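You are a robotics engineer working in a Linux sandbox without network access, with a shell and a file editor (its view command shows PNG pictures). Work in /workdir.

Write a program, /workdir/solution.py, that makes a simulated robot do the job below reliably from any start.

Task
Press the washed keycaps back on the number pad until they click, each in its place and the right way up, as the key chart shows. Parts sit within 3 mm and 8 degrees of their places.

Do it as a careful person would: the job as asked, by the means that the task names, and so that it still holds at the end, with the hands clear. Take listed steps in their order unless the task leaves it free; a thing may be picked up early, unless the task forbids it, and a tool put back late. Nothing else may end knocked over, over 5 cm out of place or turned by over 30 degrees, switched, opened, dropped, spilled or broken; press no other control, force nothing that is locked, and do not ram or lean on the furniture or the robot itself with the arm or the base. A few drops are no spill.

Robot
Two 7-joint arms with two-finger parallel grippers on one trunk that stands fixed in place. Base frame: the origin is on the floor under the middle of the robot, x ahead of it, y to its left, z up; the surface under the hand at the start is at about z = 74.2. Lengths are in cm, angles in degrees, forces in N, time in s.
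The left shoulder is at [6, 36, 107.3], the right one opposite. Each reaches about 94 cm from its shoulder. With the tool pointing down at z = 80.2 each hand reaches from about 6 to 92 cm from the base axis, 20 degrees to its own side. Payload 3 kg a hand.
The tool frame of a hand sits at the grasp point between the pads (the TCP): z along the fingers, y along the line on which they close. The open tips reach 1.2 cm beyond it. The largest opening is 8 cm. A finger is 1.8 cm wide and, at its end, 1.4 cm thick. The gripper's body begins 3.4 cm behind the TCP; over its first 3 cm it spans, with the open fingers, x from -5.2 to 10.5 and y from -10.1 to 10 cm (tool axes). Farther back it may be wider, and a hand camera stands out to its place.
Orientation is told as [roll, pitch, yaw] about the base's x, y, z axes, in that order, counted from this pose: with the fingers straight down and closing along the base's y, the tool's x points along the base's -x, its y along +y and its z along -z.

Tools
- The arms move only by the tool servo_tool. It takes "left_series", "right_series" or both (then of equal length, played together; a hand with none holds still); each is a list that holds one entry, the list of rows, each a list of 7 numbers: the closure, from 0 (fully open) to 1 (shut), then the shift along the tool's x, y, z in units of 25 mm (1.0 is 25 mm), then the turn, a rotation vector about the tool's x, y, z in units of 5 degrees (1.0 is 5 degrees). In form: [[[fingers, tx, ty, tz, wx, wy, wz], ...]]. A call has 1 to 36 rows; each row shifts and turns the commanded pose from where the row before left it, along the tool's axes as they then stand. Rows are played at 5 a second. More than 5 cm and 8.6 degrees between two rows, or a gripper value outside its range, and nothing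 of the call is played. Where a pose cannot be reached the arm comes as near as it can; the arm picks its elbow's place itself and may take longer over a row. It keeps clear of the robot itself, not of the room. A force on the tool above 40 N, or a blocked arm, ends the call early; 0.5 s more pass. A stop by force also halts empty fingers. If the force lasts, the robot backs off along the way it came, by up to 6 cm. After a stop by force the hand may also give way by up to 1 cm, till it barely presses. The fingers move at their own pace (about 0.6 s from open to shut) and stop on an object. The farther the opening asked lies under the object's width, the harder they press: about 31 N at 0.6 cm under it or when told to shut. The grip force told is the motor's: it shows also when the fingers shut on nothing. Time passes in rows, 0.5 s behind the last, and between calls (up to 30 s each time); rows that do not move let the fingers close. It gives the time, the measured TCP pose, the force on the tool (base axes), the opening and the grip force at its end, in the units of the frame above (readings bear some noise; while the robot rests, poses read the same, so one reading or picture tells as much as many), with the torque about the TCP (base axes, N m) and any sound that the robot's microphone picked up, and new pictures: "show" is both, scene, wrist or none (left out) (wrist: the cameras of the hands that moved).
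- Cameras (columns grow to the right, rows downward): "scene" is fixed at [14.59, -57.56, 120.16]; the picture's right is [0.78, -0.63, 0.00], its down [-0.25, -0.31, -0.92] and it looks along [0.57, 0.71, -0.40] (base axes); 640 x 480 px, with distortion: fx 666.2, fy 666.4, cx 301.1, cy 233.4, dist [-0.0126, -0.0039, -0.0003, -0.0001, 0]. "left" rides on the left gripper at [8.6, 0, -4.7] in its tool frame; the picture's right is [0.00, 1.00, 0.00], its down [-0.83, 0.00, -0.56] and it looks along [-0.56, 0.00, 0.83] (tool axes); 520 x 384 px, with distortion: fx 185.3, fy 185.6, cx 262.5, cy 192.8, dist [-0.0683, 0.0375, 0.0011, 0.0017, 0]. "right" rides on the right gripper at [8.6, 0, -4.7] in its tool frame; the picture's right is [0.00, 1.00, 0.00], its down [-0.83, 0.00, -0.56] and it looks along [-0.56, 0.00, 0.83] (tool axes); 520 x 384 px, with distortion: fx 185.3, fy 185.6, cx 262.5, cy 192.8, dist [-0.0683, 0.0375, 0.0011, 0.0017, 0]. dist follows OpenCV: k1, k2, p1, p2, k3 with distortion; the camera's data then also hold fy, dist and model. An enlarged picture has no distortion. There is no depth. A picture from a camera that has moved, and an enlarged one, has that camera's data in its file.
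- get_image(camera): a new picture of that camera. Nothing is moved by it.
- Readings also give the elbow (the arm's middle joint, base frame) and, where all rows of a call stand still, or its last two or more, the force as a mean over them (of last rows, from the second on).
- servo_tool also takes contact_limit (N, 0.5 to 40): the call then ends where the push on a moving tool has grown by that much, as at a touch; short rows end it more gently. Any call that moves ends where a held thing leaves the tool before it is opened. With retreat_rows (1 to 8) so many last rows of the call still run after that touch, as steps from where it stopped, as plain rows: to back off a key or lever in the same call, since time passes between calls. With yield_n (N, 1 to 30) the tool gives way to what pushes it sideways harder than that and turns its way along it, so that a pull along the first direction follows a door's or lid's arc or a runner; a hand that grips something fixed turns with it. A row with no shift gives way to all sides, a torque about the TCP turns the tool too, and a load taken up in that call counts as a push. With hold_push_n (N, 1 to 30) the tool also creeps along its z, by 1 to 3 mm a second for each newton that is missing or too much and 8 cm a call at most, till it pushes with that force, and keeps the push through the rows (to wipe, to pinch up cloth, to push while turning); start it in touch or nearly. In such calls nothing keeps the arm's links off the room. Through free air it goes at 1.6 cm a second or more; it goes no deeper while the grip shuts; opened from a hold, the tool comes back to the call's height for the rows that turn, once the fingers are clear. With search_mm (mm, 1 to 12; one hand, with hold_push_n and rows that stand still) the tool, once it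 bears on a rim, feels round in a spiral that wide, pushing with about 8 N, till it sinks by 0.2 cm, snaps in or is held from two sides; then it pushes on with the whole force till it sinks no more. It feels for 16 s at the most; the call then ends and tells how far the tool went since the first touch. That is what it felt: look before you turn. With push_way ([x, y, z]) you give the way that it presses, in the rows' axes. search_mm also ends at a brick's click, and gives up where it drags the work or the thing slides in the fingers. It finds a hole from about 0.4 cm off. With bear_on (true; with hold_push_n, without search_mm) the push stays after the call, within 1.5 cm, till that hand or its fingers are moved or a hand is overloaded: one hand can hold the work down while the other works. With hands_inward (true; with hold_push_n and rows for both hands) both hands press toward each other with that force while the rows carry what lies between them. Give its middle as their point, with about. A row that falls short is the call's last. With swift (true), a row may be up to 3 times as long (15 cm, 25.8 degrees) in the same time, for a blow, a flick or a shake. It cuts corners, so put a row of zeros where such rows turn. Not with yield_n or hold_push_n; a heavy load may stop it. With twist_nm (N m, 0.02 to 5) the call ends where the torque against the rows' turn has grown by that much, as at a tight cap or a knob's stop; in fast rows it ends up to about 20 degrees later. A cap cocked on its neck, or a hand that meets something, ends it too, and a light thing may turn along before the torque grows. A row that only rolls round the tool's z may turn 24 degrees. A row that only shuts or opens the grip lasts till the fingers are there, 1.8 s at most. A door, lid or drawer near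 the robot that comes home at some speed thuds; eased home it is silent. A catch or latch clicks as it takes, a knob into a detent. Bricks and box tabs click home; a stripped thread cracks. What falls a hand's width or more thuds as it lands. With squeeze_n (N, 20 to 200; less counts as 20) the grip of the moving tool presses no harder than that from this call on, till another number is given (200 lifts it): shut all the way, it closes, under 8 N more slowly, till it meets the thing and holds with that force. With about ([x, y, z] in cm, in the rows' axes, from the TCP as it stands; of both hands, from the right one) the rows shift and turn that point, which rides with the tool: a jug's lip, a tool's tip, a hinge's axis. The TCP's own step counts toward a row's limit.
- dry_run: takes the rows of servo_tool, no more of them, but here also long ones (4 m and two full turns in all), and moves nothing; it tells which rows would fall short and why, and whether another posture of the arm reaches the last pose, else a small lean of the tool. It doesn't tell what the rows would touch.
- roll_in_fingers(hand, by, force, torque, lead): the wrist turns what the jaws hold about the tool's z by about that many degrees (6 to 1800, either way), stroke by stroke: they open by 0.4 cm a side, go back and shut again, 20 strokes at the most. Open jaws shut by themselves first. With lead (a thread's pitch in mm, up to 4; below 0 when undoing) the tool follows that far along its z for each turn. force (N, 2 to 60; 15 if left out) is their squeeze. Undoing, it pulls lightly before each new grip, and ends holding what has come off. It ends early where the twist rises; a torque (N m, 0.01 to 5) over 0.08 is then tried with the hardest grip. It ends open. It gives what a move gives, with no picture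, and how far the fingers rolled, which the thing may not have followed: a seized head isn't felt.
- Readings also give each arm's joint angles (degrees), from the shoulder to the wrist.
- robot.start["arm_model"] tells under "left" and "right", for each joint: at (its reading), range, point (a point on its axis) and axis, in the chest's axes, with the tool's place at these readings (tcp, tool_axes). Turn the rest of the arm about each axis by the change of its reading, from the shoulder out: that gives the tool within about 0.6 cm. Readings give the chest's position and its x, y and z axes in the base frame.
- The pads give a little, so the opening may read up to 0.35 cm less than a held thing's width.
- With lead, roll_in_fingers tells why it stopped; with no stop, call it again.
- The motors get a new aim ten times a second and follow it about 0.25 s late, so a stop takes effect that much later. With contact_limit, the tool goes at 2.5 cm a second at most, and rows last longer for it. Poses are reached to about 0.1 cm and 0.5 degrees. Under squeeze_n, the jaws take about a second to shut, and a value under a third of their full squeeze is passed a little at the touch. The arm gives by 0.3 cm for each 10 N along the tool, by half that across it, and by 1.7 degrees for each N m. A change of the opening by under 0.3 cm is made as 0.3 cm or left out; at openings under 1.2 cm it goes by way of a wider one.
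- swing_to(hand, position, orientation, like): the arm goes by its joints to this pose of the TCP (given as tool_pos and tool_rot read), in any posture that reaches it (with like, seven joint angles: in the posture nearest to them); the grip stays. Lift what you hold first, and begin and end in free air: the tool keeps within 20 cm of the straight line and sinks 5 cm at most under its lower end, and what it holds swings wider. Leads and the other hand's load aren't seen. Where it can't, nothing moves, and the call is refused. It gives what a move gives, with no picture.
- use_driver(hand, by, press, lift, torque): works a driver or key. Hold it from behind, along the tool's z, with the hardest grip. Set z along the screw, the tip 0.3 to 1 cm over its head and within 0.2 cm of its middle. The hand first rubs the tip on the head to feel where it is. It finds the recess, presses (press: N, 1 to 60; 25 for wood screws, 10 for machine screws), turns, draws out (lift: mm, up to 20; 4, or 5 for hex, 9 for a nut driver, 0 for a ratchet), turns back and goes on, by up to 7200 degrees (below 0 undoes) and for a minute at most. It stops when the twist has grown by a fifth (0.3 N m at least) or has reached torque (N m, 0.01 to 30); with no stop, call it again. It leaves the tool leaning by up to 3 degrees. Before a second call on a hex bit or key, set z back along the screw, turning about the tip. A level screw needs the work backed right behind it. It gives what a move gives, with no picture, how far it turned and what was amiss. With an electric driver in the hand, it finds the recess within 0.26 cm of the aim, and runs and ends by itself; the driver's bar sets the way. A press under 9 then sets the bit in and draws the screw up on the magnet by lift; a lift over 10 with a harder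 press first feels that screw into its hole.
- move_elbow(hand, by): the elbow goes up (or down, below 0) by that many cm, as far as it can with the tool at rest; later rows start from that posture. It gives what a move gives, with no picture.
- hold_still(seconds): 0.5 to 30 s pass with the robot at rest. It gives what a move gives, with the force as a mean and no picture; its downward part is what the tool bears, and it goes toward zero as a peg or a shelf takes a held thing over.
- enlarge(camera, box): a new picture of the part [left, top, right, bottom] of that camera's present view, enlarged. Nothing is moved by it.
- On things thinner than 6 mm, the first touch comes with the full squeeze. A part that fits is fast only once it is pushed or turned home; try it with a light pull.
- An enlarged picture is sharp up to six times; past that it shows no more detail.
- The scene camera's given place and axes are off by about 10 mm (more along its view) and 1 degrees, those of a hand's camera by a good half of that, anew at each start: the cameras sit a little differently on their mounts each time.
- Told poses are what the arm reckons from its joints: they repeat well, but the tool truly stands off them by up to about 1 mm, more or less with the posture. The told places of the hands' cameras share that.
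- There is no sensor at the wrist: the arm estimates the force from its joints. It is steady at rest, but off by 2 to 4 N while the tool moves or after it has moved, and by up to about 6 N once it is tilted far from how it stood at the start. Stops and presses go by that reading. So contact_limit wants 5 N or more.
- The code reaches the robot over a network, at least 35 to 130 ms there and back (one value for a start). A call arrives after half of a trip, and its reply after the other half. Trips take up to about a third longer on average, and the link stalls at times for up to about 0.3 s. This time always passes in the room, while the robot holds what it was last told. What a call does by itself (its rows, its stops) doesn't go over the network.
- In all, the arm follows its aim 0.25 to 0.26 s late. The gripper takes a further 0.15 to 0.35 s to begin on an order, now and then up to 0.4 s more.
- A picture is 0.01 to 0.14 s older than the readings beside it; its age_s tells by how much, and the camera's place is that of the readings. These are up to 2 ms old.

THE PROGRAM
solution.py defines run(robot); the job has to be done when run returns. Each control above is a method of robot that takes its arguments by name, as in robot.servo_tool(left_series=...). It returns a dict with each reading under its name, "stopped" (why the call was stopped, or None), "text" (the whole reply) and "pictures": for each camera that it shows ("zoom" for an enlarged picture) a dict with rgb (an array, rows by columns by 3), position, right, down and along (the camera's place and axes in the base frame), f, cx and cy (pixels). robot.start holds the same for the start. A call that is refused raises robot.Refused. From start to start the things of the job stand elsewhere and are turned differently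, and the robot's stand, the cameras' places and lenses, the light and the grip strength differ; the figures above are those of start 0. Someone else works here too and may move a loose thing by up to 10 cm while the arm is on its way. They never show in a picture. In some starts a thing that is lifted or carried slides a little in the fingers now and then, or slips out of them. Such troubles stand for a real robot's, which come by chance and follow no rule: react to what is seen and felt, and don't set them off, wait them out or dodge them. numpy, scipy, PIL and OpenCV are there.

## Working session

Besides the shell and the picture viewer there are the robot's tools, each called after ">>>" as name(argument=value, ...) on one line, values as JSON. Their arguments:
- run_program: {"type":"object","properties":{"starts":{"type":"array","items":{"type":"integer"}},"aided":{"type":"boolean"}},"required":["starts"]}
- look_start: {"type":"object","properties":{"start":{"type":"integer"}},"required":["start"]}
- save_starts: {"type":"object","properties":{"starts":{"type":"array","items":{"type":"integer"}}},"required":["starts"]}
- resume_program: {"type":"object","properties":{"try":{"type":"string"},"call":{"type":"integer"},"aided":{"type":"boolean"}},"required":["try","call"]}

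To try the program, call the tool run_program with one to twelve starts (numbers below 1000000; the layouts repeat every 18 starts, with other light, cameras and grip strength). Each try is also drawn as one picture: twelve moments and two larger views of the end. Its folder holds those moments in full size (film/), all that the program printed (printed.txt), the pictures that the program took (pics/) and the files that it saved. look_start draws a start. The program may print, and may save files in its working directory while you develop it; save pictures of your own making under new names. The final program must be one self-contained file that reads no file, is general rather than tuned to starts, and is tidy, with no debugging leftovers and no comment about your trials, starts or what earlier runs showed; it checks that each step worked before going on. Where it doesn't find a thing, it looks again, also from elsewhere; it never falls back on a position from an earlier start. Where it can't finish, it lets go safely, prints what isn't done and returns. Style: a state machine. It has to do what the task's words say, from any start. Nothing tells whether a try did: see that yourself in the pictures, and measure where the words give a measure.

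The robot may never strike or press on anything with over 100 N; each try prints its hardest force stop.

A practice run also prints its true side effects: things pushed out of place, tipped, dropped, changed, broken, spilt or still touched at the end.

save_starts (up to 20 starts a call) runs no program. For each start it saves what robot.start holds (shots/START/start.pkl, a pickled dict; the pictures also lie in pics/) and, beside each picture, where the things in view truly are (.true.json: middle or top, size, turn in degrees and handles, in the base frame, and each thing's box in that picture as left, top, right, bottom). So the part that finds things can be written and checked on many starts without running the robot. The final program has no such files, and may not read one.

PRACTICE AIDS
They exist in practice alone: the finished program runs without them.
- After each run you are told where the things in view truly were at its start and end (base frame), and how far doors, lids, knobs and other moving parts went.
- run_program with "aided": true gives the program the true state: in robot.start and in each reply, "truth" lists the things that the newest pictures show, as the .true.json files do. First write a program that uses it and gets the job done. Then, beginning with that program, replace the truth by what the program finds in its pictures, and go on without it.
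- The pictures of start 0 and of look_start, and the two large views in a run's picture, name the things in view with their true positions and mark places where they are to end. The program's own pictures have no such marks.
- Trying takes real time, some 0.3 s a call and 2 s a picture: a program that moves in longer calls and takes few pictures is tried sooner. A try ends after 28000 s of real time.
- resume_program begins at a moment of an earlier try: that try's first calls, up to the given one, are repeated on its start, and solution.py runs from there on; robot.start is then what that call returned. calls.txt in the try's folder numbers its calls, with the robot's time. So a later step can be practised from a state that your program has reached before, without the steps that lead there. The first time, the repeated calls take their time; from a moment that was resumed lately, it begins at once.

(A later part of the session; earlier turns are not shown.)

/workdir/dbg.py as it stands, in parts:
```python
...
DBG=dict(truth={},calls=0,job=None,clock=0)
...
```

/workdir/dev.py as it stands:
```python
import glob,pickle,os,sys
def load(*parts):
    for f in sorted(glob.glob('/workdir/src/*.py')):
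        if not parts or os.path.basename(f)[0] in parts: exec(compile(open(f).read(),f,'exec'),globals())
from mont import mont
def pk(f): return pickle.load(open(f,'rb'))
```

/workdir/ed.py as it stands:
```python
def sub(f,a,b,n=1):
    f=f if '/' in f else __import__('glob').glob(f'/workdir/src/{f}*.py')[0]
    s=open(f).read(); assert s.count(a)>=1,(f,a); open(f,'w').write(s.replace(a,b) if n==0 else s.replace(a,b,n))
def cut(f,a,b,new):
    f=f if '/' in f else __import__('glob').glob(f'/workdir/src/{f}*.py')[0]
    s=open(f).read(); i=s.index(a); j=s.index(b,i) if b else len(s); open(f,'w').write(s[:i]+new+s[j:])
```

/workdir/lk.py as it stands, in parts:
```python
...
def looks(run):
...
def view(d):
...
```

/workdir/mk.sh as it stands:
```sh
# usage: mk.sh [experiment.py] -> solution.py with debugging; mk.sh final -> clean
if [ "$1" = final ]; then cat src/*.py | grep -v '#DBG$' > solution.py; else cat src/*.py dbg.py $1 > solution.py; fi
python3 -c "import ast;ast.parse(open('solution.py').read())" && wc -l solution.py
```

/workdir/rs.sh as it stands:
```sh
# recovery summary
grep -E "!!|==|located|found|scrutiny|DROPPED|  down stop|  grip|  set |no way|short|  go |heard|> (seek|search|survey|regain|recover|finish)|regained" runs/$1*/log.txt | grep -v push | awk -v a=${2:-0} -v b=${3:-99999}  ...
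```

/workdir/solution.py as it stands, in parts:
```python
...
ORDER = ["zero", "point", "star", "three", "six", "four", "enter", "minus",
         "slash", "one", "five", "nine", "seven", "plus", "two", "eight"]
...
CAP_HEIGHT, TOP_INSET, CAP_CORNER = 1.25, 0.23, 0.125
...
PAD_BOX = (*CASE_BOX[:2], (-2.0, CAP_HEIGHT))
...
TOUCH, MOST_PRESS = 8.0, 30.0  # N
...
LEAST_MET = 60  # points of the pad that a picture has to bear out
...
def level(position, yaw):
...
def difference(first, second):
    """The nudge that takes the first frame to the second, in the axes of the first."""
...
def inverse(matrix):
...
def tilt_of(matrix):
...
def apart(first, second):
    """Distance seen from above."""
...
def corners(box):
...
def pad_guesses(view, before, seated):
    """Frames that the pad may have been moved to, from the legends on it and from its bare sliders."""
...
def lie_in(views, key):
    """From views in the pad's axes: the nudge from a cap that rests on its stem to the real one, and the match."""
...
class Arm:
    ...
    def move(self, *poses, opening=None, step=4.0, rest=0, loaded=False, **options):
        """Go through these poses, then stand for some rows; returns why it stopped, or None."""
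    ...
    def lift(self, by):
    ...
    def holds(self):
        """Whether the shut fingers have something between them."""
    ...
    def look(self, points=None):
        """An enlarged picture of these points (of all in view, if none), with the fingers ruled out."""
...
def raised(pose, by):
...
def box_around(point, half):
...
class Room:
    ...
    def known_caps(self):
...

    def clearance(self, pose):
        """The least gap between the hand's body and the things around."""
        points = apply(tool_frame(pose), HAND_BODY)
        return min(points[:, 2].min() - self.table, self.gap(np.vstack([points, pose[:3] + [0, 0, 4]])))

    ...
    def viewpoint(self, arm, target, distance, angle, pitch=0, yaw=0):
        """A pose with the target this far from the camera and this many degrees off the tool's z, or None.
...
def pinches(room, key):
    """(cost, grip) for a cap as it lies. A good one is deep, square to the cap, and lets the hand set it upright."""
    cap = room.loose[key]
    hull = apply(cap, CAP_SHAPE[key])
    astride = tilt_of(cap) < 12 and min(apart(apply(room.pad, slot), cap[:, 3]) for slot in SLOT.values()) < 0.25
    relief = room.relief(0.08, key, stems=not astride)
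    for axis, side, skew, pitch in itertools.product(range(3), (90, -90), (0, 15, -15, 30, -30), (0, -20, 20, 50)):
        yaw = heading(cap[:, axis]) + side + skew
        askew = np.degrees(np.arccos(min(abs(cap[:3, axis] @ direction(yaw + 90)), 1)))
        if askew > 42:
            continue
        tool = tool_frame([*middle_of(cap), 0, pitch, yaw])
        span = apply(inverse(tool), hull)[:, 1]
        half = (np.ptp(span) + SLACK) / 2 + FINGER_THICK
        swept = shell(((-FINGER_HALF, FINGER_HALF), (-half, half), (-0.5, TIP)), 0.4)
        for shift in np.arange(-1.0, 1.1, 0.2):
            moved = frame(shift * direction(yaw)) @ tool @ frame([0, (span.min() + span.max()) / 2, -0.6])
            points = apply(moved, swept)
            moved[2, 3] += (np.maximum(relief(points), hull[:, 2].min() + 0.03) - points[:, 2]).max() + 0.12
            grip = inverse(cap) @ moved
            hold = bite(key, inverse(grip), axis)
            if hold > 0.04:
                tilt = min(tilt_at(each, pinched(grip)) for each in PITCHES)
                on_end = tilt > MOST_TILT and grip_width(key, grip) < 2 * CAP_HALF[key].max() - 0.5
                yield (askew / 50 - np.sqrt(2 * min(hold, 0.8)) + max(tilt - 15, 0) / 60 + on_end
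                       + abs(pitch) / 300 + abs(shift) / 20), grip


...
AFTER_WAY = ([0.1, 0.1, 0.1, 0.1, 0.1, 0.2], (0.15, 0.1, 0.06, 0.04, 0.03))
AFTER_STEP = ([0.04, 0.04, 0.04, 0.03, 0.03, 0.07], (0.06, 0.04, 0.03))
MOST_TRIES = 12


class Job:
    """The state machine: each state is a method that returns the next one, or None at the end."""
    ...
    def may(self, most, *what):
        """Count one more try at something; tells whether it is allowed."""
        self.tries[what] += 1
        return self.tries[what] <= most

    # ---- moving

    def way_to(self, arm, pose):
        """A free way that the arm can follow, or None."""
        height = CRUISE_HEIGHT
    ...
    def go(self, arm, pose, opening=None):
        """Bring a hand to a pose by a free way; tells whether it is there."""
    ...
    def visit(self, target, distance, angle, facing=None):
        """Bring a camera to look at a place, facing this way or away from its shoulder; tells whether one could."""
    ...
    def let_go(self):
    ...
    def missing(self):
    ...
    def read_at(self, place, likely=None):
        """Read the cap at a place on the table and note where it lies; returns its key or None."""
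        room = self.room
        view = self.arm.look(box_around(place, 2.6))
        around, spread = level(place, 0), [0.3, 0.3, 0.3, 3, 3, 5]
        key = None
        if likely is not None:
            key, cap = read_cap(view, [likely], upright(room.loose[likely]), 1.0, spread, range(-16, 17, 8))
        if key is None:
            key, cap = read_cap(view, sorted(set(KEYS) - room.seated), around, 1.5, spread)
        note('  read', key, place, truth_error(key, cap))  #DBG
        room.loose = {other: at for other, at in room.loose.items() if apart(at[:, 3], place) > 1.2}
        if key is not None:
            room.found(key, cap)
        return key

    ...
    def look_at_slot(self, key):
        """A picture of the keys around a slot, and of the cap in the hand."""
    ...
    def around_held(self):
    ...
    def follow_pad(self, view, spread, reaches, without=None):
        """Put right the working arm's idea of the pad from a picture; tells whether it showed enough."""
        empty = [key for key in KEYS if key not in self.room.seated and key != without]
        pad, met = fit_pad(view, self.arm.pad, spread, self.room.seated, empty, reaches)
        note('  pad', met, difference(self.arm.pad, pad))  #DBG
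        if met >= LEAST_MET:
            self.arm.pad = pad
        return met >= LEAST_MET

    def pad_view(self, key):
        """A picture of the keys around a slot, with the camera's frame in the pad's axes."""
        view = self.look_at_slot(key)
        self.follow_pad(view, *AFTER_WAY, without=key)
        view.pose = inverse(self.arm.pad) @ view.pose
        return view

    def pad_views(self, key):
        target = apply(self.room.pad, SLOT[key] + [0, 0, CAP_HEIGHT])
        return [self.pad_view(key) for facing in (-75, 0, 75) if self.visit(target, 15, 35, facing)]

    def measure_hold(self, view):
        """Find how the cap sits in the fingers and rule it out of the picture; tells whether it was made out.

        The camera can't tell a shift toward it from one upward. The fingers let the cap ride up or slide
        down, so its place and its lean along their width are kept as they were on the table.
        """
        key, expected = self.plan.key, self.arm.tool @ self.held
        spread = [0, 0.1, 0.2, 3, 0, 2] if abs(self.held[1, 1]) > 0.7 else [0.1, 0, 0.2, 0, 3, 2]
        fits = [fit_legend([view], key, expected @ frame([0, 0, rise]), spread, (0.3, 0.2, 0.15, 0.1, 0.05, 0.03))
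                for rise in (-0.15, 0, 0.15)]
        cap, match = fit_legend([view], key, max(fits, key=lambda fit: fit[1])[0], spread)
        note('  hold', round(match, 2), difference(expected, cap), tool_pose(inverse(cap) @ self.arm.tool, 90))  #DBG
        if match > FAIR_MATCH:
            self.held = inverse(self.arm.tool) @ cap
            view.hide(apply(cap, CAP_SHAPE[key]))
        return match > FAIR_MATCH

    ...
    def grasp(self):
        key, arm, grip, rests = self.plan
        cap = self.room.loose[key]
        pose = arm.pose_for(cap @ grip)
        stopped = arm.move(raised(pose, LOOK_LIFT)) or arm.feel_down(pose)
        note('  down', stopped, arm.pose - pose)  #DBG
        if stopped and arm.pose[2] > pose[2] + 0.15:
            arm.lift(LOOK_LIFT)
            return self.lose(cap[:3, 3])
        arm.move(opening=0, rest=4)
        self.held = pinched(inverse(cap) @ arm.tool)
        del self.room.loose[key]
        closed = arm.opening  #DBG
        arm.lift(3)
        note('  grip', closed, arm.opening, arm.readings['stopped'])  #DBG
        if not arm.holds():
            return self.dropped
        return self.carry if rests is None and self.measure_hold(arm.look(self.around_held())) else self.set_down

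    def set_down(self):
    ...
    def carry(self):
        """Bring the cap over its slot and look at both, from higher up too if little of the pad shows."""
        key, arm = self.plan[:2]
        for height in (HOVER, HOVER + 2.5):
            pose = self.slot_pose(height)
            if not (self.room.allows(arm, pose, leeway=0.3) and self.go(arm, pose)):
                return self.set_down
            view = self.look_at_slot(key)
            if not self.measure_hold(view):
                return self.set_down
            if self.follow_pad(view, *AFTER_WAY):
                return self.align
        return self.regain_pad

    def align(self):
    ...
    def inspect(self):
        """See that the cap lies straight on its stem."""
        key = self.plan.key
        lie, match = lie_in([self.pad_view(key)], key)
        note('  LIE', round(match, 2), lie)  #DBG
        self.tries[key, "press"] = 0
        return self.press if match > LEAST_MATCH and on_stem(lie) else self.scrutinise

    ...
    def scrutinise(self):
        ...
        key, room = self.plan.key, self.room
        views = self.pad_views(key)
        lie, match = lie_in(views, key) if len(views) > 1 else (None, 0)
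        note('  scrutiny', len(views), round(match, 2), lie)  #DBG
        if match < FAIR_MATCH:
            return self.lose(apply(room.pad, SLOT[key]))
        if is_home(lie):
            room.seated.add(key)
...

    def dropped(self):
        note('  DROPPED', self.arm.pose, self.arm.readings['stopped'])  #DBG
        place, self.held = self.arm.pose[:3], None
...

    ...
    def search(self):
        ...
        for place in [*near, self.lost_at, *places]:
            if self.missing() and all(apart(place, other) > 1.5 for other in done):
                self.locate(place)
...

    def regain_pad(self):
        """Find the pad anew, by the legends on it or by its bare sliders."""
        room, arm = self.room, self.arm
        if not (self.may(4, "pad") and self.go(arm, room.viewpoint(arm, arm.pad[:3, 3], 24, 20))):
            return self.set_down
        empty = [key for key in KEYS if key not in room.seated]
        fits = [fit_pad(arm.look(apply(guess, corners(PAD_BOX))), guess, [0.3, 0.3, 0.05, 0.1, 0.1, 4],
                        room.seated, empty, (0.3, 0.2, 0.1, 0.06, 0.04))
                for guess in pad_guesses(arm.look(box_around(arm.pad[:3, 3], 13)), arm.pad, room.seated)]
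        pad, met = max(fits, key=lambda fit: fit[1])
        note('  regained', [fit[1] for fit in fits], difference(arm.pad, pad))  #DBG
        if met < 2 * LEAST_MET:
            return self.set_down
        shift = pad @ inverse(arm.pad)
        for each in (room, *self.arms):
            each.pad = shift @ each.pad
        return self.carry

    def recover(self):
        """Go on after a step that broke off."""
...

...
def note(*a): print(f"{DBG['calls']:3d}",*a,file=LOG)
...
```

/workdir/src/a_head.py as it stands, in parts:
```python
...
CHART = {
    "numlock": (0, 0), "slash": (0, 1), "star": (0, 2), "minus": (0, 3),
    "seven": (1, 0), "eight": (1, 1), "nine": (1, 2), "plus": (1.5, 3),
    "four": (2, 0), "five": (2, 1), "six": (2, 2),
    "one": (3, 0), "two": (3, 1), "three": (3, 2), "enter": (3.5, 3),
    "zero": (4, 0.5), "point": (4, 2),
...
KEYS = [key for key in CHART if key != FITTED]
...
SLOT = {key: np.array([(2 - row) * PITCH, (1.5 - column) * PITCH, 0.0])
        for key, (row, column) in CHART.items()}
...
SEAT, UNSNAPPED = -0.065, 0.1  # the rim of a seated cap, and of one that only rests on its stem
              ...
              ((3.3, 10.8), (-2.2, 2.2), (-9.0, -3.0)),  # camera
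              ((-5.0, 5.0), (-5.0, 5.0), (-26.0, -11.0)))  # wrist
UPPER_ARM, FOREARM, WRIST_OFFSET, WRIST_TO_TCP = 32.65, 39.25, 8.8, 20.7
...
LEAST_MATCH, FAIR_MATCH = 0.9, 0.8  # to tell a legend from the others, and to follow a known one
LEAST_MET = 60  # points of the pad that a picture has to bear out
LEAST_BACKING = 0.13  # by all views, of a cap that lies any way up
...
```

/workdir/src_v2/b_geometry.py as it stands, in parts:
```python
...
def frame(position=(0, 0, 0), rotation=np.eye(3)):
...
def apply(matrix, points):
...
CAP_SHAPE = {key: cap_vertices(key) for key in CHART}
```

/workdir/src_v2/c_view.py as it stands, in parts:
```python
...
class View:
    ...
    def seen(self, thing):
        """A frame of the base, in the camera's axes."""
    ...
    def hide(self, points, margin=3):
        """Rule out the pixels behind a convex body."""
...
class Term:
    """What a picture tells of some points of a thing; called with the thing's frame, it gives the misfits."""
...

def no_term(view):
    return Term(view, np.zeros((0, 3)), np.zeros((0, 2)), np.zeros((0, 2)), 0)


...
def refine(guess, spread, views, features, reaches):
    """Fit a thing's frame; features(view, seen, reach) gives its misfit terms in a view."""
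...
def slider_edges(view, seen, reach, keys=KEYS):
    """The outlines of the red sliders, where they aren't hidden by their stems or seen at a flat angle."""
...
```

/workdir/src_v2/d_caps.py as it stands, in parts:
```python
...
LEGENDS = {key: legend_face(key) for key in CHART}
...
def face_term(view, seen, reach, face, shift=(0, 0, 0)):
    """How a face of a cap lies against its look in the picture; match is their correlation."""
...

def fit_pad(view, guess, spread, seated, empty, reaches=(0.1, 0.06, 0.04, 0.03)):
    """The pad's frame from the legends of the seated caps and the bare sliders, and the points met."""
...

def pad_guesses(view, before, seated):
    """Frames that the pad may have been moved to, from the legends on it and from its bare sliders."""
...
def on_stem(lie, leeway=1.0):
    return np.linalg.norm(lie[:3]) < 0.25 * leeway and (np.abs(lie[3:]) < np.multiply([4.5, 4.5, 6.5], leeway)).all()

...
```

```bash
cd /workdir && cat > /tmp/e1.py <<'EOF'
from ed import *
sub('a_head',"((-5.0, 5.0), (-5.0, 5.0), (-26.0, -11.0)))  # wrist","((-5.2, 5.2), (-5.0, 5.0), (-26.0, -4.6)))  # flange and wrist")
sub('d_caps',"[4.5, 4.5, 6.5]","[4.5, 4.5, 7.2]")
EOF
PYTHONPATH=. python3 /tmp/e1.py; cat plan1.py | head -40; time python3 plan1.py 2>&1 | tail -22 | cut -c1-220
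```

```text
import dev,time; dev.load('a','b','c','d','f','g'); from dev import *
np.set_printoptions(suppress=True,linewidth=200,precision=2)
TR=pk('truth.pkl'); LY=pk('lay.pkl')
class R: pass
for L in range(18):
    r=R(); r.start=pk(f'shots/{L}/start.pkl'); A=[Arm(r,'left'),Arm(r,'right')]
    room=Room(); room.pad=level(LY[L]['pad'],(-15,0,15)[L%3]); room.stand=LY[L]['chart'] if L not in(3,6,13) else level(LY[L]['pad']+[16,0,-2],0)
    for a in A: a.pad=room.pad
    room.loose={k:level(np.array(t['centre'])-[0,0,.6],t['yaw']-90) for k,t in TR[L].items() if k in KEYS}
    out=[]; t=time.time()
    for k in ORDER:
        if k not in room.loose: out.append(k+'?'); room.seated.add(k); continue
        s=k[:3]+':'
        for i in range(2):
            p=make_plan(room,A,k,0)
            if p is None: s+='NONE'+str(room.loose[k][:2,3]); break
            po=tool_pose(p.grip,90); s+=f'{p.arm.side[0]}{po[5]:.0f}'+(f'/{po[4]:.0f}' if abs(po[4])>1 else '')+('s' if apart(po,[0,0])>.1 else '')
            if p.rests is None:
                h=release_height(room,k,p.grip); s+=f'^{h:.2f}' if h>.31 else ''; break
            room.loose[k]=p.rests[0]; s+='>'
        if not list(press_poses(room,A,k)): s+='NOPRESS'
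        del room.loose[k]; room.seated.add(k); out.append(s)
    print(L,' '.join(out),round(time.time()-t,1))
0 zer:r0^0.80 poi:r90^0.80 sta:l0^0.80 thr:r0^0.80 six:r0^0.80 fou:l0^0.80 ent:l90^0.80 min:l90^0.80 sla:l90^0.80 one:l0^0.80 fiv:l90^0.80 nin:r0^0.80 sev:r180^0.80 plu:l0^1.11 two:l0^1.11 eig:l180/30>l0^1.11 0.6
1 zer:r0^0.80 poi:r0>r90^0.80 sta:l0^0.80 thr:l0^0.80 six:r0^0.80 fou:l-90^0.80 ent:r90^0.80 min:l-90^0.80 sla:l180>r90^0.80 one:r0^0.80 fiv:l-90^0.80 nin:r0^0.80 sev:l0^0.80 plu:r0^1.11 two:l0^1.11 eig:l0^1.11 0.6
2 zer:r0^0.80 poi:r90^0.80 sta:l90/5s>r0^0.80 thr:r0^0.80 six:r0^0.80 fou:l0^0.80 ent:r90^0.80 min:r-90^0.80 sla:l180>r90^0.80 one:r0/15>r0^0.80 fiv:l-90^0.80 nin:r0^0.80 sev:r0^0.80 plu:l0^1.11 two:r0^1.11 eig:l0^1.11 0
3 zer:l0^0.80 poi:l90^0.80 sta:l0/-10>l0^0.80 thr:l0^0.80 six:l0^0.80 fou:l0^0.80 ent:r90^0.80 min:r10>l90^0.80 sla:l160/40>l90^0.80 one:r0^0.80 fiv:l90^0.80 nin:r0^0.80 sev:l0^0.80 plu:l0^1.11 two:l0^1.11 eig:l0^1.11 0.
4 zer:l-90/30>l0^0.80 poi:r90/35>l90^0.80 sta:l180/8^0.80 thr:l0^0.80 six:r0>l0^0.80 fou:l0^0.80 ent:l0/-5>l90^0.80 min:l90/8^0.80 sla:l90^0.80 one:r150/45>l0^0.80 fiv:l90^0.80 nin:r0>l0^0.80 sev:l0^0.80 plu:l0^1.11 two:
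5 zer:r0^0.80 poi:r90^0.80 sta:l90/10>l-90^0.80 thr:l0^0.80 six:l0^0.80 fou:l0^0.80 ent:r-90^0.80 min:l-90^0.80 sla:l-90^0.80 one:r180/25>l0^0.80 fiv:l-90^0.80 nin:r0>l0^0.80 sev:r0>l0^0.80 plu:l0^1.11 two:l0^1.11 eig:l0
6 zer:l0^0.80 poi:r90^0.80 sta:l0^0.80 thr:l0^0.80 six:r0^0.80 fou:l90/-5>l0^0.80 ent:r90^0.80 min:l90^0.80 sla:l210/-10>l90^0.80 one:l0^0.80 fiv:l90^0.80 nin:r0^0.80 sev:l0^0.80 plu:l0^1.11 two:l90^1.11 eig:l0^1.11 0.7
7 zer:l0^0.80 poi:l90^0.80 sta:l180^0.80 thr:l0/-5>l0^0.80 six:l0^0.80 fou:l0^0.80 ent:r90^0.80 min:l90^0.80 sla:l-90^0.80 one:r90/-20>l0^0.80 fiv:l180>l90^0.80 nin:r90>l0^0.80 sev:l0^0.80 plu:l0^1.11 two:l0^1.11 eig:l0^
8 zer:r0^0.80 poi:r-90^0.80 sta:l-90^0.80 thr:r0^0.80 six:r0^0.80 fou:l0^0.80 ent:r90^0.80 min:l-90^0.80 sla:l0>r90^0.80 one:l90/15>r0^0.80 fiv:l-90^0.80 nin:r180/-5>l0^0.80 sev:r0^0.80 plu:l0^1.11 two:l0^1.11 eig:l80/25
9 zer:r0^0.80 poi:r90^0.80 sta:l0^0.80 thr:r0^0.80 six:r0^0.80 fou:l0^0.80 ent:r90^0.80 min:l90^0.80 sla:r0>r90^0.80 one:r0^0.80 fiv:l90^0.80 nin:r0^0.80 sev:l0^0.80 plu:r0^1.11 two:l0^1.11 eig:l180/-5>r0^1.11 0.6
10 zer:r0^0.80 poi:r90^0.80 sta:l180^0.80 thr:r0^0.80 six:r0^0.80 fou:l0^0.80 ent:r180/-20>r90^0.80 min:l-90^0.80 sla:l90^0.80 one:l90>r0^0.80 fiv:l90^0.80 nin:r80/35>l180^0.80 sev:l0^0.80 plu:l0^1.11 two:l0^1.11 eig:l0^
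11 zer:l0^0.80 poi:r-90/-15>r90^0.80 sta:l0^0.80 thr:r180^0.80 six:r180^0.80 fou:l0^0.80 ent:r0/25>r90^0.80 min:l-90^0.80 sla:l0>l-90^0.80 one:l-90>l0^0.80 fiv:l-90^0.80 nin:r0>l0^0.80 sev:l0^0.80 plu:r0^1.11 two:l0^1.11
12 zer:r0^0.80 poi:l90^0.80 sta:l0^0.80 thr:l0^0.80 six:r0^0.80 fou:l0^0.80 ent:r90^0.80 min:l90^0.80 sla:l-90^0.80 one:r0^0.80 fiv:l90^0.80 nin:r0^0.80 sev:l0^0.80 plu:l0^1.11 two:l0^1.11 eig:l0^1.11 0.5
13 zer:r90^0.80 poi:NONE[ 88.1 -14.4] sta:l-90^0.80 thr:r0^0.80 six:r0^0.80 fou:l0^0.80 ent:r90^0.80 min:r90^0.80 sla:r90^0.80 one:r180/15>r0^0.80 fiv:l-90^0.80 nin:r90/-5>r0^0.80 sev:r0^0.80 plu:r0^1.11 two:l0^1.11 eig:
14 zer:l0^0.80 poi:r-90/-20>l-90^0.80 sta:l0^0.80 thr:l0^0.80 six:r0>l0^0.80 fou:l0^0.80 ent:r180/-10>r90^0.80 min:l-90^0.80 sla:l260/40>l-90^0.80 one:l190/25>l0^0.80 fiv:l-90^0.80 nin:r0>l0^0.80 sev:l0^0.80 plu:l-90^1.1
15 zer:l-90^0.80 poi:l180>l90^0.80 sta:l0^0.80 thr:r0^0.80 six:l0^0.80 fou:l-90/-20>l0^0.80 ent:r0>l90^0.80 min:l-90^0.80 sla:l90^0.80 one:l90>l0^0.80 fiv:l90^0.80 nin:r0^0.80 sev:l0^0.80 plu:l0^1.11 two:l0^1.11 eig:l0^1
16 zer:l0^0.80 poi:r-90>r90^0.80 sta:l0^0.80 thr:r0^0.80 six:r0^0.80 fou:l0^0.80 ent:r90^0.80 min:r90^0.80 sla:l0>r90^0.80 one:l-90/30>l0^0.80 fiv:l-90^0.80 nin:r0^0.80 sev:r0^0.80 plu:l0^1.11 two:l0^1.11 eig:l180/-5>r0^
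17 zer:l0^0.80 poi:r90^0.80 sta:l0^0.80 thr:r0^0.80 six:r0^0.80 fou:l0^0.80 ent:r90^0.80 min:l-90^0.80 sla:l-90^0.80 one:r180/25>r0^0.80 fiv:r90^0.80 nin:r0^0.80 sev:l0^0.80 plu:l0^1.11 two:l0^1.11 eig:l0^1.11 0.6
real	0m13.558s
user	0m13.413s
sys	0m0.114s
```

```bash
cd /workdir && grep -E "> choose" runs/036_start18/log.txt | head -20 | tr '\n' ' '; cat > x6.py <<'EOF'
# the believed pad is put off, as if the pad had been moved
MOVES={'zero':(5,-6,12),'star':(-1.9,0,0),'six':(0.6,0.9,4),'enter':(-7,5,-20),'five':(0,1.9,0),'two':(-3,8,15),'eight':(-1,-2,0)}
class Exp(Job):
    def grasp(self):
        m=MOVES.pop(self.plan.key,None) if self.plan.rests is None else None
        if m:
            p=self.room.pad; s=p@level([*m[:2],0],m[2])@inverse(p); note('!! moved',m)
            for e in (self.room,*self.arms): e.pad=s@e.pad
        return Job.grasp(self)
EOF
sh mk.sh x6.py; echo "
def run(robot):
    Exp(Tap(robot)).run()" >> solution.py
```

```text
100 > choose None t=99 131 > choose zero t=139 160 > choose point t=176 192 > choose star t=218 221 > choose three t=257 249 > choose six t=294 277 > choose four t=330 310 > choose enter t=374 338 > choose minus t=413 368 > choose slash t=453 395 > choose one t=487 413 > choose five t=517 446 > choose five t=562 474 > choose nine t=598 501 > choose seven t=637 530 > choose plus t=678 557 > choose two t=712 575 > choose eight t=741 603 > choose eight t=783 1963 solution.py
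```

>>> run_program(starts=[13], aided=true)

```text
start 13: the program ran to its end; ended at 21017 s after 10429 calls; force stops 1, the hardest at 50 N; side effects: none; picture: runs/037_start13/film.png
truly, at the start (base frame, cm): slash keycap middle [57.6, -2.5, 74.8], turned 118.0 degrees; star keycap middle [79.0, 12.2, 74.8], turned 123.0 degrees; minus keycap middle [53.6, 9.9, 74.8], turned -117.0 degrees; seven keycap middle [60.6, -18.7, 74.8], turned 142.0 degrees; eight keycap middle [74.3, 10.7, 74.8], turned 30.0 degrees; nine keycap middle [85.5, -26.6, 74.8], turned 42.0 degrees; plus keycap middle [66.8, 14.2, 74.8], turned -172.0 degrees; four keycap middle [77.8, 28.4, 74.8], turned 118.0 degrees; five keycap middle [69.8, 23.8, 74.8], turned -92.0 degrees; six keycap middle [56.2, -30.8, 74.8], turned 162.0 degrees; one keycap middle [78.2, -14.6, 74.8], turned 58.0 degrees; two keycap middle [71.3, 29.9, 74.8], turned -113.0 degrees; three keycap middle [71.5, -23.7, 74.8], turned 65.0 degrees; enter keycap middle [71.3, -30.7, 74.8], turned -52.0 degrees; zero keycap middle [67.3, -12.5, 74.8], turned 105.0 degrees; point keycap middle [88.1, -14.4, 74.8], turned 38.0 degrees
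truly, at the end (base frame, cm): slash keycap middle [52.0, -9.9, 76.6], turned -74.0 degrees; star keycap middle [53.3, -7.5, 76.7], turned -74.0 degrees; minus keycap middle [50.9, -6.2, 76.6], turned -73.0 degrees; seven keycap middle [54.4, -11.2, 76.7], turned -74.0 degrees; eight keycap middle [56.0, 11.9, 74.8], turned 105.0 degrees; nine keycap middle [52.0, -8.1, 77.2], turned -73.0 degrees; plus keycap middle [53.7, -5.4, 76.7], turned -74.0 degrees; four keycap middle [56.2, -10.6, 76.7], turned -73.0 degrees; five keycap middle [55.7, -8.8, 76.7], turned -74.0 degrees; six keycap middle [55.1, -7.0, 76.7], turned -74.0 degrees; one keycap middle [58.1, -10.1, 76.8], turned -73.0 degrees; two keycap middle [62.3, 15.6, 74.8], turned -165.0 degrees; three keycap middle [66.0, -12.0, 74.8], turned -1.0 degrees; enter keycap middle [57.3, -4.3, 76.8], turned -74.0 degrees; zero keycap middle [59.6, -8.6, 76.8], turned -73.0 degrees; point keycap middle [58.8, -5.9, 76.8], turned -73.0 degrees
Not pressed on: slash, star, minus, seven, eight, nine, plus, four, five, six, one, two, three, enter, zero, point
```

```bash
cd /workdir; sh rs.sh 037 | grep -v located | cut -c1-150 | head -70
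```

```text
 68 > survey None t=74
106 !! moved 5 -6 12
118 > regain_pad zero t=120
123 regained [586 586] [ -3.64 6.89 -0.04 -0.04 0.03 -11.98]
138 == point make_plan right [ 0. 0. 1.62 -0. -20. 80. ] [ 67.92 -11.97]
146 grip 1.73 1.73 None
150 set [ 67.92 -11.95 75.87 -0. -19.9 90.06] None [-0.02 -0.06 0.02 -0.1 0.1 -0.06] tilt 0
188 !! moved -1.9 0 0
231 heard ['heard: click click']
244 scrutiny 3 0.07 [ 0.24 0.84 0.05 8.18 -1.19 0.27]
244 > seek three t=277
255 > search three t=290
280 found 8 [1.26 1 [ 0.05 -0.06 0.01] -0.2 0 0 1.26 1 [ 0.05 -0.06 0.01] -0.2 0 0 1.26 1 [ 0.05 -0.06 0.01] -0.2 0 0]
280 == three pinch_plan right [ 64.15 -2.96 78.65 0. 0. 179.79] []
289 grip 1.76 1.76 None
293 set [ 66. -11.98 75.63 0. 0. 0.06] None [ 0.03 -0.01 0.03 0.1 -0.1 0.04] tilt 0
315 heard ['heard: click click']
328 scrutiny 3 0.07 [ 0.91 -0.05 -0.02 0.76 -6.74 -1.5 ]
328 > seek three t=433
339 > search three t=447
366 found 8 [1.15 1 [ 0.03 -0.03 0.01] -0.4 0 0 1.15 1 [ 0.03 -0.03 0.01] -0.4 0 0 1.15 1 [ 0.03 -0.03 0.01] -0.4 0 0]
366 == three pinch_plan right [64.13 -2.93 78.69 0. 0. 88.63] []
375 grip 1.76 1.76 None
379 set [ 66.01 -11.98 75.6 0. 0. 0.06] None [-0.03 0.01 0.01 -0. 0.1 0.04] tilt 0
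398 heard ['heard: click click']
411 scrutiny 3 0.06 [ 0.89 -0.04 -0.01 -0.24 -7.16 0.35]
411 > seek three t=591
422 > search three t=605
450 found 8 [0.93 1 [ 0.01 -0.05 0.02] 0.2 0 0 0.93 1 [ 0.01 -0.05 0.02] 0.2 0 0 0.93 1 [ 0.01 -0.05 0.02] 0.2 0 0]
450 == three pinch_plan right [ 64.11 -2.95 78.69 0. 0. 181.16] []
457 grip 1.74 1.74 None
461 set [ 65.99 -11.98 75.6 0. 0. 0.06] None [ 0.05 0.02 0.03 0.1 0.1 0.24] tilt 0
485 heard ['heard: click click']
496 scrutiny 3 0.15 [ 0.18 -0.85 0.05 -6. -2.5 0.45]
496 > seek three t=751
507 > search three t=765
532 found 8 [0.97 1 [-0.02 -0.02 0.02] -0.1 0 0 0.97 1 [-0.02 -0.02 0.02] -0.1 0 0 0.97 1 [-0.02 -0.02 0.02] -0.1 0 0]
532 == three pinch_plan right [64.08 -2.92 78.69 0. 0. 89.88] []
542 grip 1.74 1.74 None
546 set [ 66.06 -11.97 75.68 0. 0. 0.06] None [-0.02 -0.03 0.03 0.1 -0.1 0.04] tilt 0
568 heard ['heard: click click']
581 scrutiny 3 0.15 [ 0.19 0.87 0.04 7.84 -0.96 0.66]
581 > seek three t=901
592 > search three t=915
619 found 8 [1.07 1 [ 0.02 -0.01 0.01] 0.2 0 0 1.07 1 [ 0.02 -0.01 0.01] 0.2 0 0 1.07 1 [ 0.02 -0.01 0.01] 0.2 0 0]
619 == three pinch_plan right [64.12 -2.91 78.69 0. 0. 90.17] []
628 grip 1.76 1.76 None
632 set [ 66.03 -11.97 75.65 0. 0. 0.06] None [-0.01 0.06 0.09 -0.1 0. 0.04] tilt 0
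654 heard ['heard: click click']
667 scrutiny 3 0.12 [ 0.14 -0.89 0.02 -6.38 0.61 -1.88]
667 > seek three t=1061
678 > search three t=1075
706 found 8 [1.01 1 [ 0.03 -0.02 -0. ] -0.5 0 0 1.01 1 [ 0.03 -0.02 -0. ] -0.5 0 0 1.01 1 [ 0.03 -0.02 -0. ] -0.5 0 0]
706 == three pinch_plan right [64.13 -2.92 78.69 0. 0. 89.51] []
713 grip 1.76 1.76 None
717 set [ 66.06 -11.97 75.66 0. 0. 0.06] None [ 0. -0.02 0.04 0.1 0. 0.24] tilt 0
726 !! moved 0.6 0.9 4
738 > regain_pad six t=1194
745 regained [318 929 919 936] [ 1.28 -1.02 -0.03 0.04 0.01 -3.89]
796 !! moved -7 5 -20
808 > regain_pad enter t=1278
815 regained [237 1464 1444 1447] [ 8.29 -2.32 -0.01 0.01 0.01 19.93]
918 > seek five t=1417
928 !! moved 0 1.9 0
940 > regain_pad five t=1445
947 regained [214 2088 2088 2099] [-0. -1.87 -0.05 0.17 0.07 0.14]
964 scrutiny 3 0.18 [ 0.44 -0.11 0.03 -1.2 9.46 -15.91]
964 > seek five t=1471
977 > search five t=1491
1002 found 8 [1.01 1 [ 0.01 0.  -0.06] -0.1 33 33 1.01 1 [ 0.01 0.  -0.06] -0.1 33 33 1.01 1 [ 0.01 0.  -0.06] -0.1 33 33]
```

View /workdir/runs/037_start13/film.png

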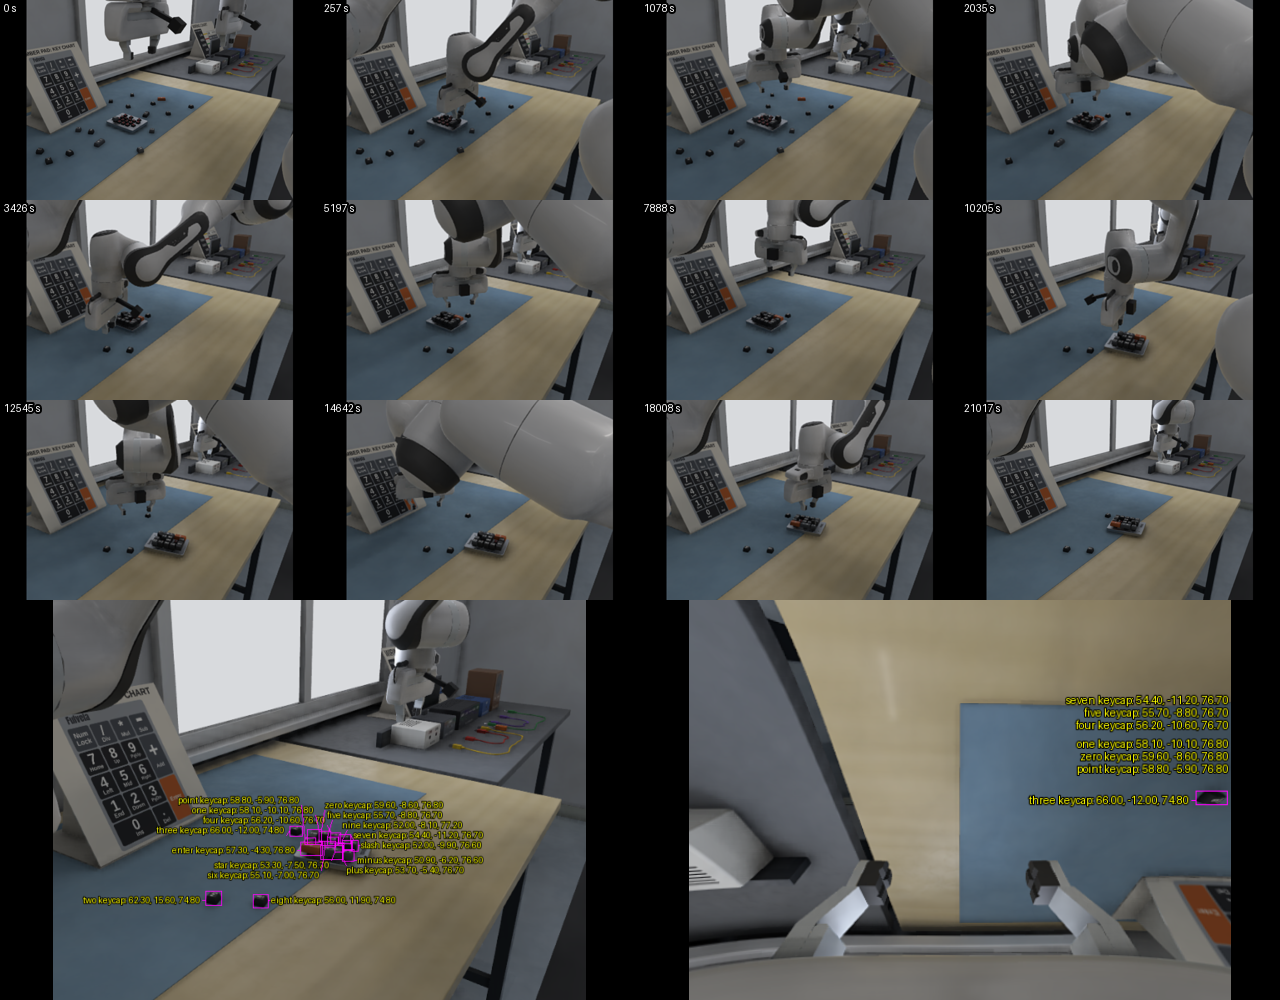

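```bash
cd /workdir && sh rs.sh 037 1003 | grep -v located | cut -c1-140 | grep -E "!!|regained|==|  go |no way" | awk '{$1=""; print substr($0,1,40)}' | awk '{print $1,$2,$3}' | uniq -c | head -30
cat > pd1.py <<'EOF'
# how the seated legends match in the pad pictures, at the true and at aliased places
from lk import *
out={}
for run in sys.argv[1:]:
    L=looks(run)
    for n,d in L.items():
        if 'look_at_slot' not in d['names']: continue
        v=view(d); key=d['key']; st=d['names'][-2]
        if d['held'] is not None: v.hide(apply(d['tool']@d['held'],CAP_SHAPE[key]))
        empty=[k for k in KEYS if k not in d['seated'] and (k!=key or d['held'] is not None)]
        pad,met=fit_pad(v,d['pad'],[.1,.1,.1,.1,.1,.2],d['seated'],empty,(.15,.1,.06,.04,.03))
        def ms(p): return [t.match for k in d['seated'] if (t:=face_term(v,v.seen(p),.03,LEGENDS[k],SLOT[k]+[0,0,SEAT])).expected or t.match]
        m=ms(pad); al=[ms(pad@frame(s)) for s in ([1.905,0,0],[0,1.905,0],[-1.905,0,0],[0,-1.905,0])]
        out.setdefault(st,[]).append((met,len(m),min(m,default=1),np.median(m) if m else 1,max([np.median(a) for a in al if a],default=0),np.mean([not a for a in al])))
for st,R in out.items():
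    R=np.array(R); print(st,len(R),'met min',np.sort(R[:,0])[:4],'none',(R[:,1]==0).sum(),'min',np.sort(R[:,2])[:5],'median',np.sort(R[:,3])[:4],'alias',np.sort(R[:,4])[-4:],'alias blind',R[:,5].mean().round(2))
EOF
time python3 pd1.py 036_start11 036_start15 036_start16
```

```text
      1 == nine make_plan
      5 == nine pinch_plan
      1 !! moved -3
      1 !! moved -1
      3 == eight pinch_plan
     11 == zero pinch_plan
     10 == point pinch_plan
      1 == four pinch_plan
     11 == enter pinch_plan
     11 == minus pinch_plan
     11 == slash pinch_plan
      2 == five pinch_plan
      2 == one pinch_plan
      1 == four pinch_plan
      3 == one pinch_plan
      2 == four pinch_plan
      6 == one pinch_plan
      7 == five pinch_plan
     11 == seven pinch_plan
     11 == plus pinch_plan
carry 50 met min [  39.   57.   62.  118.] none 9 min [ 0.78  0.83  0.95  0.95  0.95] median [ 0.96  0.97  0.97  0.97] alias [ 0.35  0.38  0.39  0.41] alias blind 0.16
align 63 met min [ 12.  12.  15.  55.] none 9 min [ 0.82  0.95  0.95  0.95  0.95] median [ 0.95  0.96  0.96  0.97] alias [ 0.33  0.34  0.39  0.4 ] alias blind 0.21
inspect 48 met min [ 150.  165.  166.  480.] none 3 min [ 0.8   0.82  0.82  0.83  0.94] median [ 0.98  0.98  0.98  0.98] alias [ 0.38  0.39  0.4   0.45] alias blind 0.11
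review 9 met min [ 4546.  4628.  4705.  4957.] none 0 min [ 0.85  0.86  0.87  0.89  0.9 ] median [ 0.98  0.98  0.98  0.99] alias [ 0.28  0.3   0.31  0.34] alias blind 0.0
real	0m24.739s
user	0m24.317s
sys	0m0.347s
```

```bash
cd /workdir && cat > /tmp/e1.py <<'EOF'
from ed import *
cut('d_caps',"def fit_pad","def pad_guesses",'''def fit_pad(view, guess, spread, seated, empty, reaches):
    """The pad's frame from the legends of the seated caps and the bare sliders, and the points met.

    None count as met unless most of those in view are, since the sliders alone also fit a key farther on.
    """
    low_view = copy.copy(view)
    low_view.hidden = view.hidden.copy()
    for key in set(CHART) - set(empty):
        low_view.hide(apply(guess, CAP_SHAPE[key] + SLOT[key]))

    def features(view, seen, reach):
        legends = [face_term(view, seen, reach, LEGENDS[key], SLOT[key] + [0, 0, SEAT]) for key in seated]
        return [slider_edges(low_view, seen, reach, empty),
                *(term if term.match > 0.6 else no_term(view, term.expected) for term in legends)]

    pad = refine(guess, spread, [view], features, reaches)
    terms = features(view, view.seen(pad), 0.03)
    met = sum(term.met(view.seen(pad)) for term in terms)
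    DBG['share'] = met / max(sum(term.expected for term in terms), 1)  #DBG
    return pad, met if met > LEAST_SHARE * sum(term.expected for term in terms) else 0


''')
sub('c_view',"def no_term(view):\n    return Term(view, np.zeros((0, 3)), np.zeros((0, 2)), np.zeros((0, 2)), 0)","def no_term(view, expected=0):\n    return Term(view, np.zeros((0, 3)), np.zeros((0, 2)), np.zeros((0, 2)), expected)")
sub('a_head',"LEAST_MET = 60  # points of the pad that a picture has to bear out","LEAST_MET, LEAST_SHARE = 60, 0.55  # of the pad's points in view, that a picture has to bear out")
EOF
PYTHONPATH=. python3 /tmp/e1.py; cat dev.py; cat > pd1.py <<'EOF'
# share of the pad's points met, at the true and at wrong places
from lk import *
import dev; D=dev.__dict__.setdefault('DBG',{})
out={}; rng=np.random.default_rng(0)
for run in sys.argv[1:]:
    L=looks(run)
    for n,d in L.items():
        if 'look_at_slot' not in d['names']: continue
        v=view(d); key=d['key']; st=d['names'][-2]
        if st=='align': continue
        if d['held'] is not None: v.hide(apply(d['tool']@d['held'],CAP_SHAPE[key]))
        empty=[k for k in KEYS if k not in d['seated'] and (k!=key or d['held'] is not None)]
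        def f(p): pad,met=fit_pad(v,p,[.1,.1,.1,.1,.1,.2],d['seated'],empty,(.15,.1,.06,.04,.03)); return met,D['share']
        s=np.zeros(3); s[rng.integers(2)]=rng.choice([-1,1])*rng.uniform(.4,1.5)
        out.setdefault(st,[]).append((*f(d['pad']),*f(d['pad']@frame(s))))
for st,R in out.items():
    R=np.array(R); print(st,len(R),'met',np.sort(R[:,0])[:4],'share',np.sort(R[:,1])[:6],'wrong',np.sort(R[:,3])[-6:],(R[:,2]>=60).sum())
EOF
time python3 pd1.py 036_start11 036_start15 036_start16 036_start18
```

```text
import glob,pickle,os,sys
def load(*parts):
    for f in sorted(glob.glob('/workdir/src/*.py')):
        if not parts or os.path.basename(f)[0] in parts: exec(compile(open(f).read(),f,'exec'),globals())
from mont import mont
def pk(f): return pickle.load(open(f,'rb'))
carry 67 met [ 32.  39.  57.  62.] share [ 0.97  0.98  0.99  0.99  1.    1.  ] wrong [ 0.13  0.16  0.18  0.18  0.19  0.33] 0
inspect 64 met [ 136.  150.  165.  166.] share [ 0.97  0.98  0.98  0.98  0.98  0.98] wrong [ 0.06  0.07  0.1   0.11  0.28  0.31] 0
review 12 met [ 4546.  4628.  4629.  4705.] share [ 0.99  0.99  0.99  0.99  0.99  0.99] wrong [ 0.  0.  0.  0.  0.  0.] 0
real	0m31.010s
user	0m30.651s
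sys	0m0.292s
```

```bash
cd /workdir && cat > /tmp/e1.py <<'EOF'
from ed import *
sub('a_head',"LEAST_MET, LEAST_SHARE = 60, 0.55","LEAST_MET, LEAST_SHARE = 60, 0.45")
sub('h_',"MOST_TRIES = 12\n","MOST_TRIES = 12  # for each cap\nMOST_TIME = 5000  # s\n")
sub('h_','''        return self.tries[what] <= most

''','''        return self.tries[what] <= most

    def in_time(self):
        return self.arm.readings["clock"] < MOST_TIME

''')
cut('h_',"    def pad_view(self","    def measure_hold",'''    def pad_view(self, key):
        """A picture of the keys around a slot, with the camera's frame in the pad's axes; None if they aren't there."""
        view = self.look_at_slot(key)
        if self.held is not None:
            view.hide(self.around_held())
        if not self.follow_pad(view, *AFTER_WAY, without=key):
            return None
        view.pose = inverse(self.arm.pad) @ view.pose
        return view

    def pad_views(self, key):
        target = apply(self.room.pad, SLOT[key] + [0, 0, CAP_HEIGHT])
        views = [self.pad_view(key) for facing in (-75, 0, 75) if self.visit(target, 15, 35, facing)]
        return [view for view in views if view is not None]

''')
sub('h_','''        room = self.room
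        keys = [key for key in ORDER if key in room.loose and''','''        if not self.in_time():
            return self.finish
        room = self.room
        keys = [key for key in ORDER if key in room.loose and''')
sub('h_',"            if self.missing() and all(apart(place, other)","            if self.missing() and self.in_time() and all(apart(place, other)")
sub('h_','''        closed = arm.opening  #DBG
        arm.lift(3)
''','''        closed = arm.opening  #DBG
        if self.room.astride(cap) and self.pad_view(key):
            arm.lift(1)
            if arm.holds() and not self.pad_view(key):
                return self.put_back
        arm.lift(3)
''')
sub('h_',"""                return self.align
        return self.regain_pad
""","""                return self.align
        return self.regain_pad if self.may(2, key, "pad") else self.set_down
""")
sub('h_',"""        lie, match = lie_in([self.pad_view(key)], key)
""","""        view = self.pad_view(key)
        lie, match = lie_in([view], key) if view else (None, 0)
""")
sub('h_',"""        views = self.pad_views(key)
        lie, match = lie_in(views, key) if len(views) > 1""","""        views = self.pad_views(key)
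        if len(views) < 2 and self.may(2, key, "pad"):
            return self.regain_pad
        lie, match = lie_in(views, key) if len(views) > 1""")
sub('h_','''    def dropped(self):
''','''    def put_back(self):
        """The cap is fast on a stem and the pad comes up with it: lower both again, and leave that cap alone."""
        self.arm.move(raised(self.arm.aim, -1), step=0.3, rest=2, contact_limit=TOUCH)
        self.let_go()
        self.tries[self.plan.key,] = MOST_TRIES
        return self.scrutinise

    def dropped(self):
''')
cut('h_',"    def regain_pad(self","    def recover",'''    def regain_pad(self):
        """Find the pad anew, by the legends on it or by its bare sliders."""
        room, arm = self.room, self.arm
        if self.go(arm, room.viewpoint(arm, arm.pad[:3, 3], 24, 20)):
            empty = [key for key in KEYS if key not in room.seated]
            fits = [fit_pad(arm.look(apply(guess, corners(PAD_BOX))), guess, [0.3, 0.3, 0.05, 0.1, 0.1, 4],
                            room.seated, empty, (0.3, 0.2, 0.1, 0.06, 0.04))
                    for guess in pad_guesses(arm.look(box_around(arm.pad[:3, 3], 13)), arm.pad, room.seated)]
            pad, met = max(fits, key=lambda fit: fit[1])
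            note('  regained', [fit[1] for fit in fits], difference(arm.pad, pad))  #DBG
            if met >= 2 * LEAST_MET:
                for each in (room, *self.arms):
                    each.pad = pad
        return self.scrutinise if self.held is None else self.carry

''')
sub('f_','''    def clearance(self''','''    def astride(self, cap):
        """Whether a cap sits on any of the stems."""
        return tilt_of(cap) < 12 and min(apart(apply(self.pad, slot), cap[:, 3]) for slot in SLOT.values()) < 0.25

    def clearance(self''')
sub('g_','''    astride = tilt_of(cap) < 12 and min(apart(apply(room.pad, slot), cap[:, 3]) for slot in SLOT.values()) < 0.25
    relief = room.relief(0.08, key, stems=not astride)''','''    relief = room.relief(0.08, key, stems=not room.astride(cap))''')
sub('h_',"note('  pad', met, difference","note('  pad', met, round(DBG['share'], 2), difference")
EOF
PYTHONPATH=. python3 /tmp/e1.py; cat > x6.py <<'EOF'
# the believed pad is put off, as if the pad had been moved; and one snapped cap is taken for loose
MOST_TIME=1800
MOVES={'star':(-1.9,0,0),'six':(0,0.5,0),'enter':(-7,5,-20),'five':(0,1.9,0),'two':(-3,8,15),'eight':(-1.9,0,0)}
class Exp(Job):
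    def shift(self,m):
        p=self.room.pad; s=p@level([*m[:2],0],m[2])@inverse(p); note('!! moved',m)
        for e in (self.room,*self.arms): e.pad=s@e.pad
    def grasp(self):
        m=MOVES.pop(self.plan.key,None) if self.plan.rests is None else None
        if m: self.shift(m)
        return Job.grasp(self)
    def inspect(self):
        if self.plan.key=='minus' and self.may(1,'x1'): self.shift((2,3,8))
        return Job.inspect(self)
    def choose(self):
        r=self.room
        if 'three' in r.seated and self.may(1,'x2'):
            note('!! three taken for loose'); r.loose['three']=r.known_caps()['three']; r.seated.remove('three')
        return Job.choose(self)
EOF
sh mk.sh x6.py; echo "
def run(robot):
    Exp(Tap(robot)).run()" >> solution.py
```

```text
2004 solution.py
```

>>> run_program(starts=[13], aided=true)

```text
start 13: the program ran to its end; ended at 903 s after 727 calls; force stops 0; side effects: none; picture: runs/038_start13/film.png
truly, at the start (base frame, cm): slash keycap middle [57.6, -2.5, 74.8], turned 118.0 degrees; star keycap middle [79.0, 12.2, 74.8], turned 123.0 degrees; minus keycap middle [53.6, 9.9, 74.8], turned -117.0 degrees; seven keycap middle [60.6, -18.7, 74.8], turned 142.0 degrees; eight keycap middle [74.3, 10.7, 74.8], turned 30.0 degrees; nine keycap middle [85.5, -26.6, 74.8], turned 42.0 degrees; plus keycap middle [66.8, 14.2, 74.8], turned -172.0 degrees; four keycap middle [77.8, 28.4, 74.8], turned 118.0 degrees; five keycap middle [69.8, 23.8, 74.8], turned -92.0 degrees; six keycap middle [56.2, -30.8, 74.8], turned 162.0 degrees; one keycap middle [78.2, -14.6, 74.8], turned 58.0 degrees; two keycap middle [71.3, 29.9, 74.8], turned -113.0 degrees; three keycap middle [71.5,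 -23.7, 74.8], turned 65.0 degrees; enter keycap middle [71.3, -30.7, 74.8], turned -52.0 degrees; zero keycap middle [67.3, -12.5, 74.8], turned 105.0 degrees; point keycap middle [88.1, -14.4, 74.8], turned 38.0 degrees
truly, at the end (base frame, cm): slash keycap middle [71.5, -1.1, 76.8], turned 89.0 degrees; star keycap middle [71.5, -3.0, 76.8], turned 89.0 degrees; minus keycap middle [71.5, -4.9, 76.8], turned 89.0 degrees; seven keycap middle [69.6, 0.8, 76.8], turned 89.0 degrees; eight keycap middle [69.6, -1.1, 76.8], turned 89.0 degrees; nine keycap middle [69.6, -3.0, 76.8], turned 89.0 degrees; plus keycap middle [68.6, -4.9, 76.8], turned 89.0 degrees; four keycap middle [67.7, 0.8, 76.8], turned 89.0 degrees; five keycap middle [67.7, -1.1, 76.8], turned 89.0 degrees; six keycap middle [67.7, -3.0, 76.8], turned 90.0 degrees; one keycap middle [65.8, 0.9, 76.8], turned 92.0 degrees; two keycap middle [65.8, -1.0, 76.8], turned 93.0 degrees; three keycap middle [65.8, -3.0, 76.8], turned 89.0 degrees; enter keycap middle [64.8, -4.8, 76.8], turned 89.0 degrees; zero keycap middle [63.9, -0.1, 76.8], turned 94.0 degrees; point keycap middle [63.9, -2.9, 76.8], turned 91.0 degrees
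All keycaps are pressed on.
```

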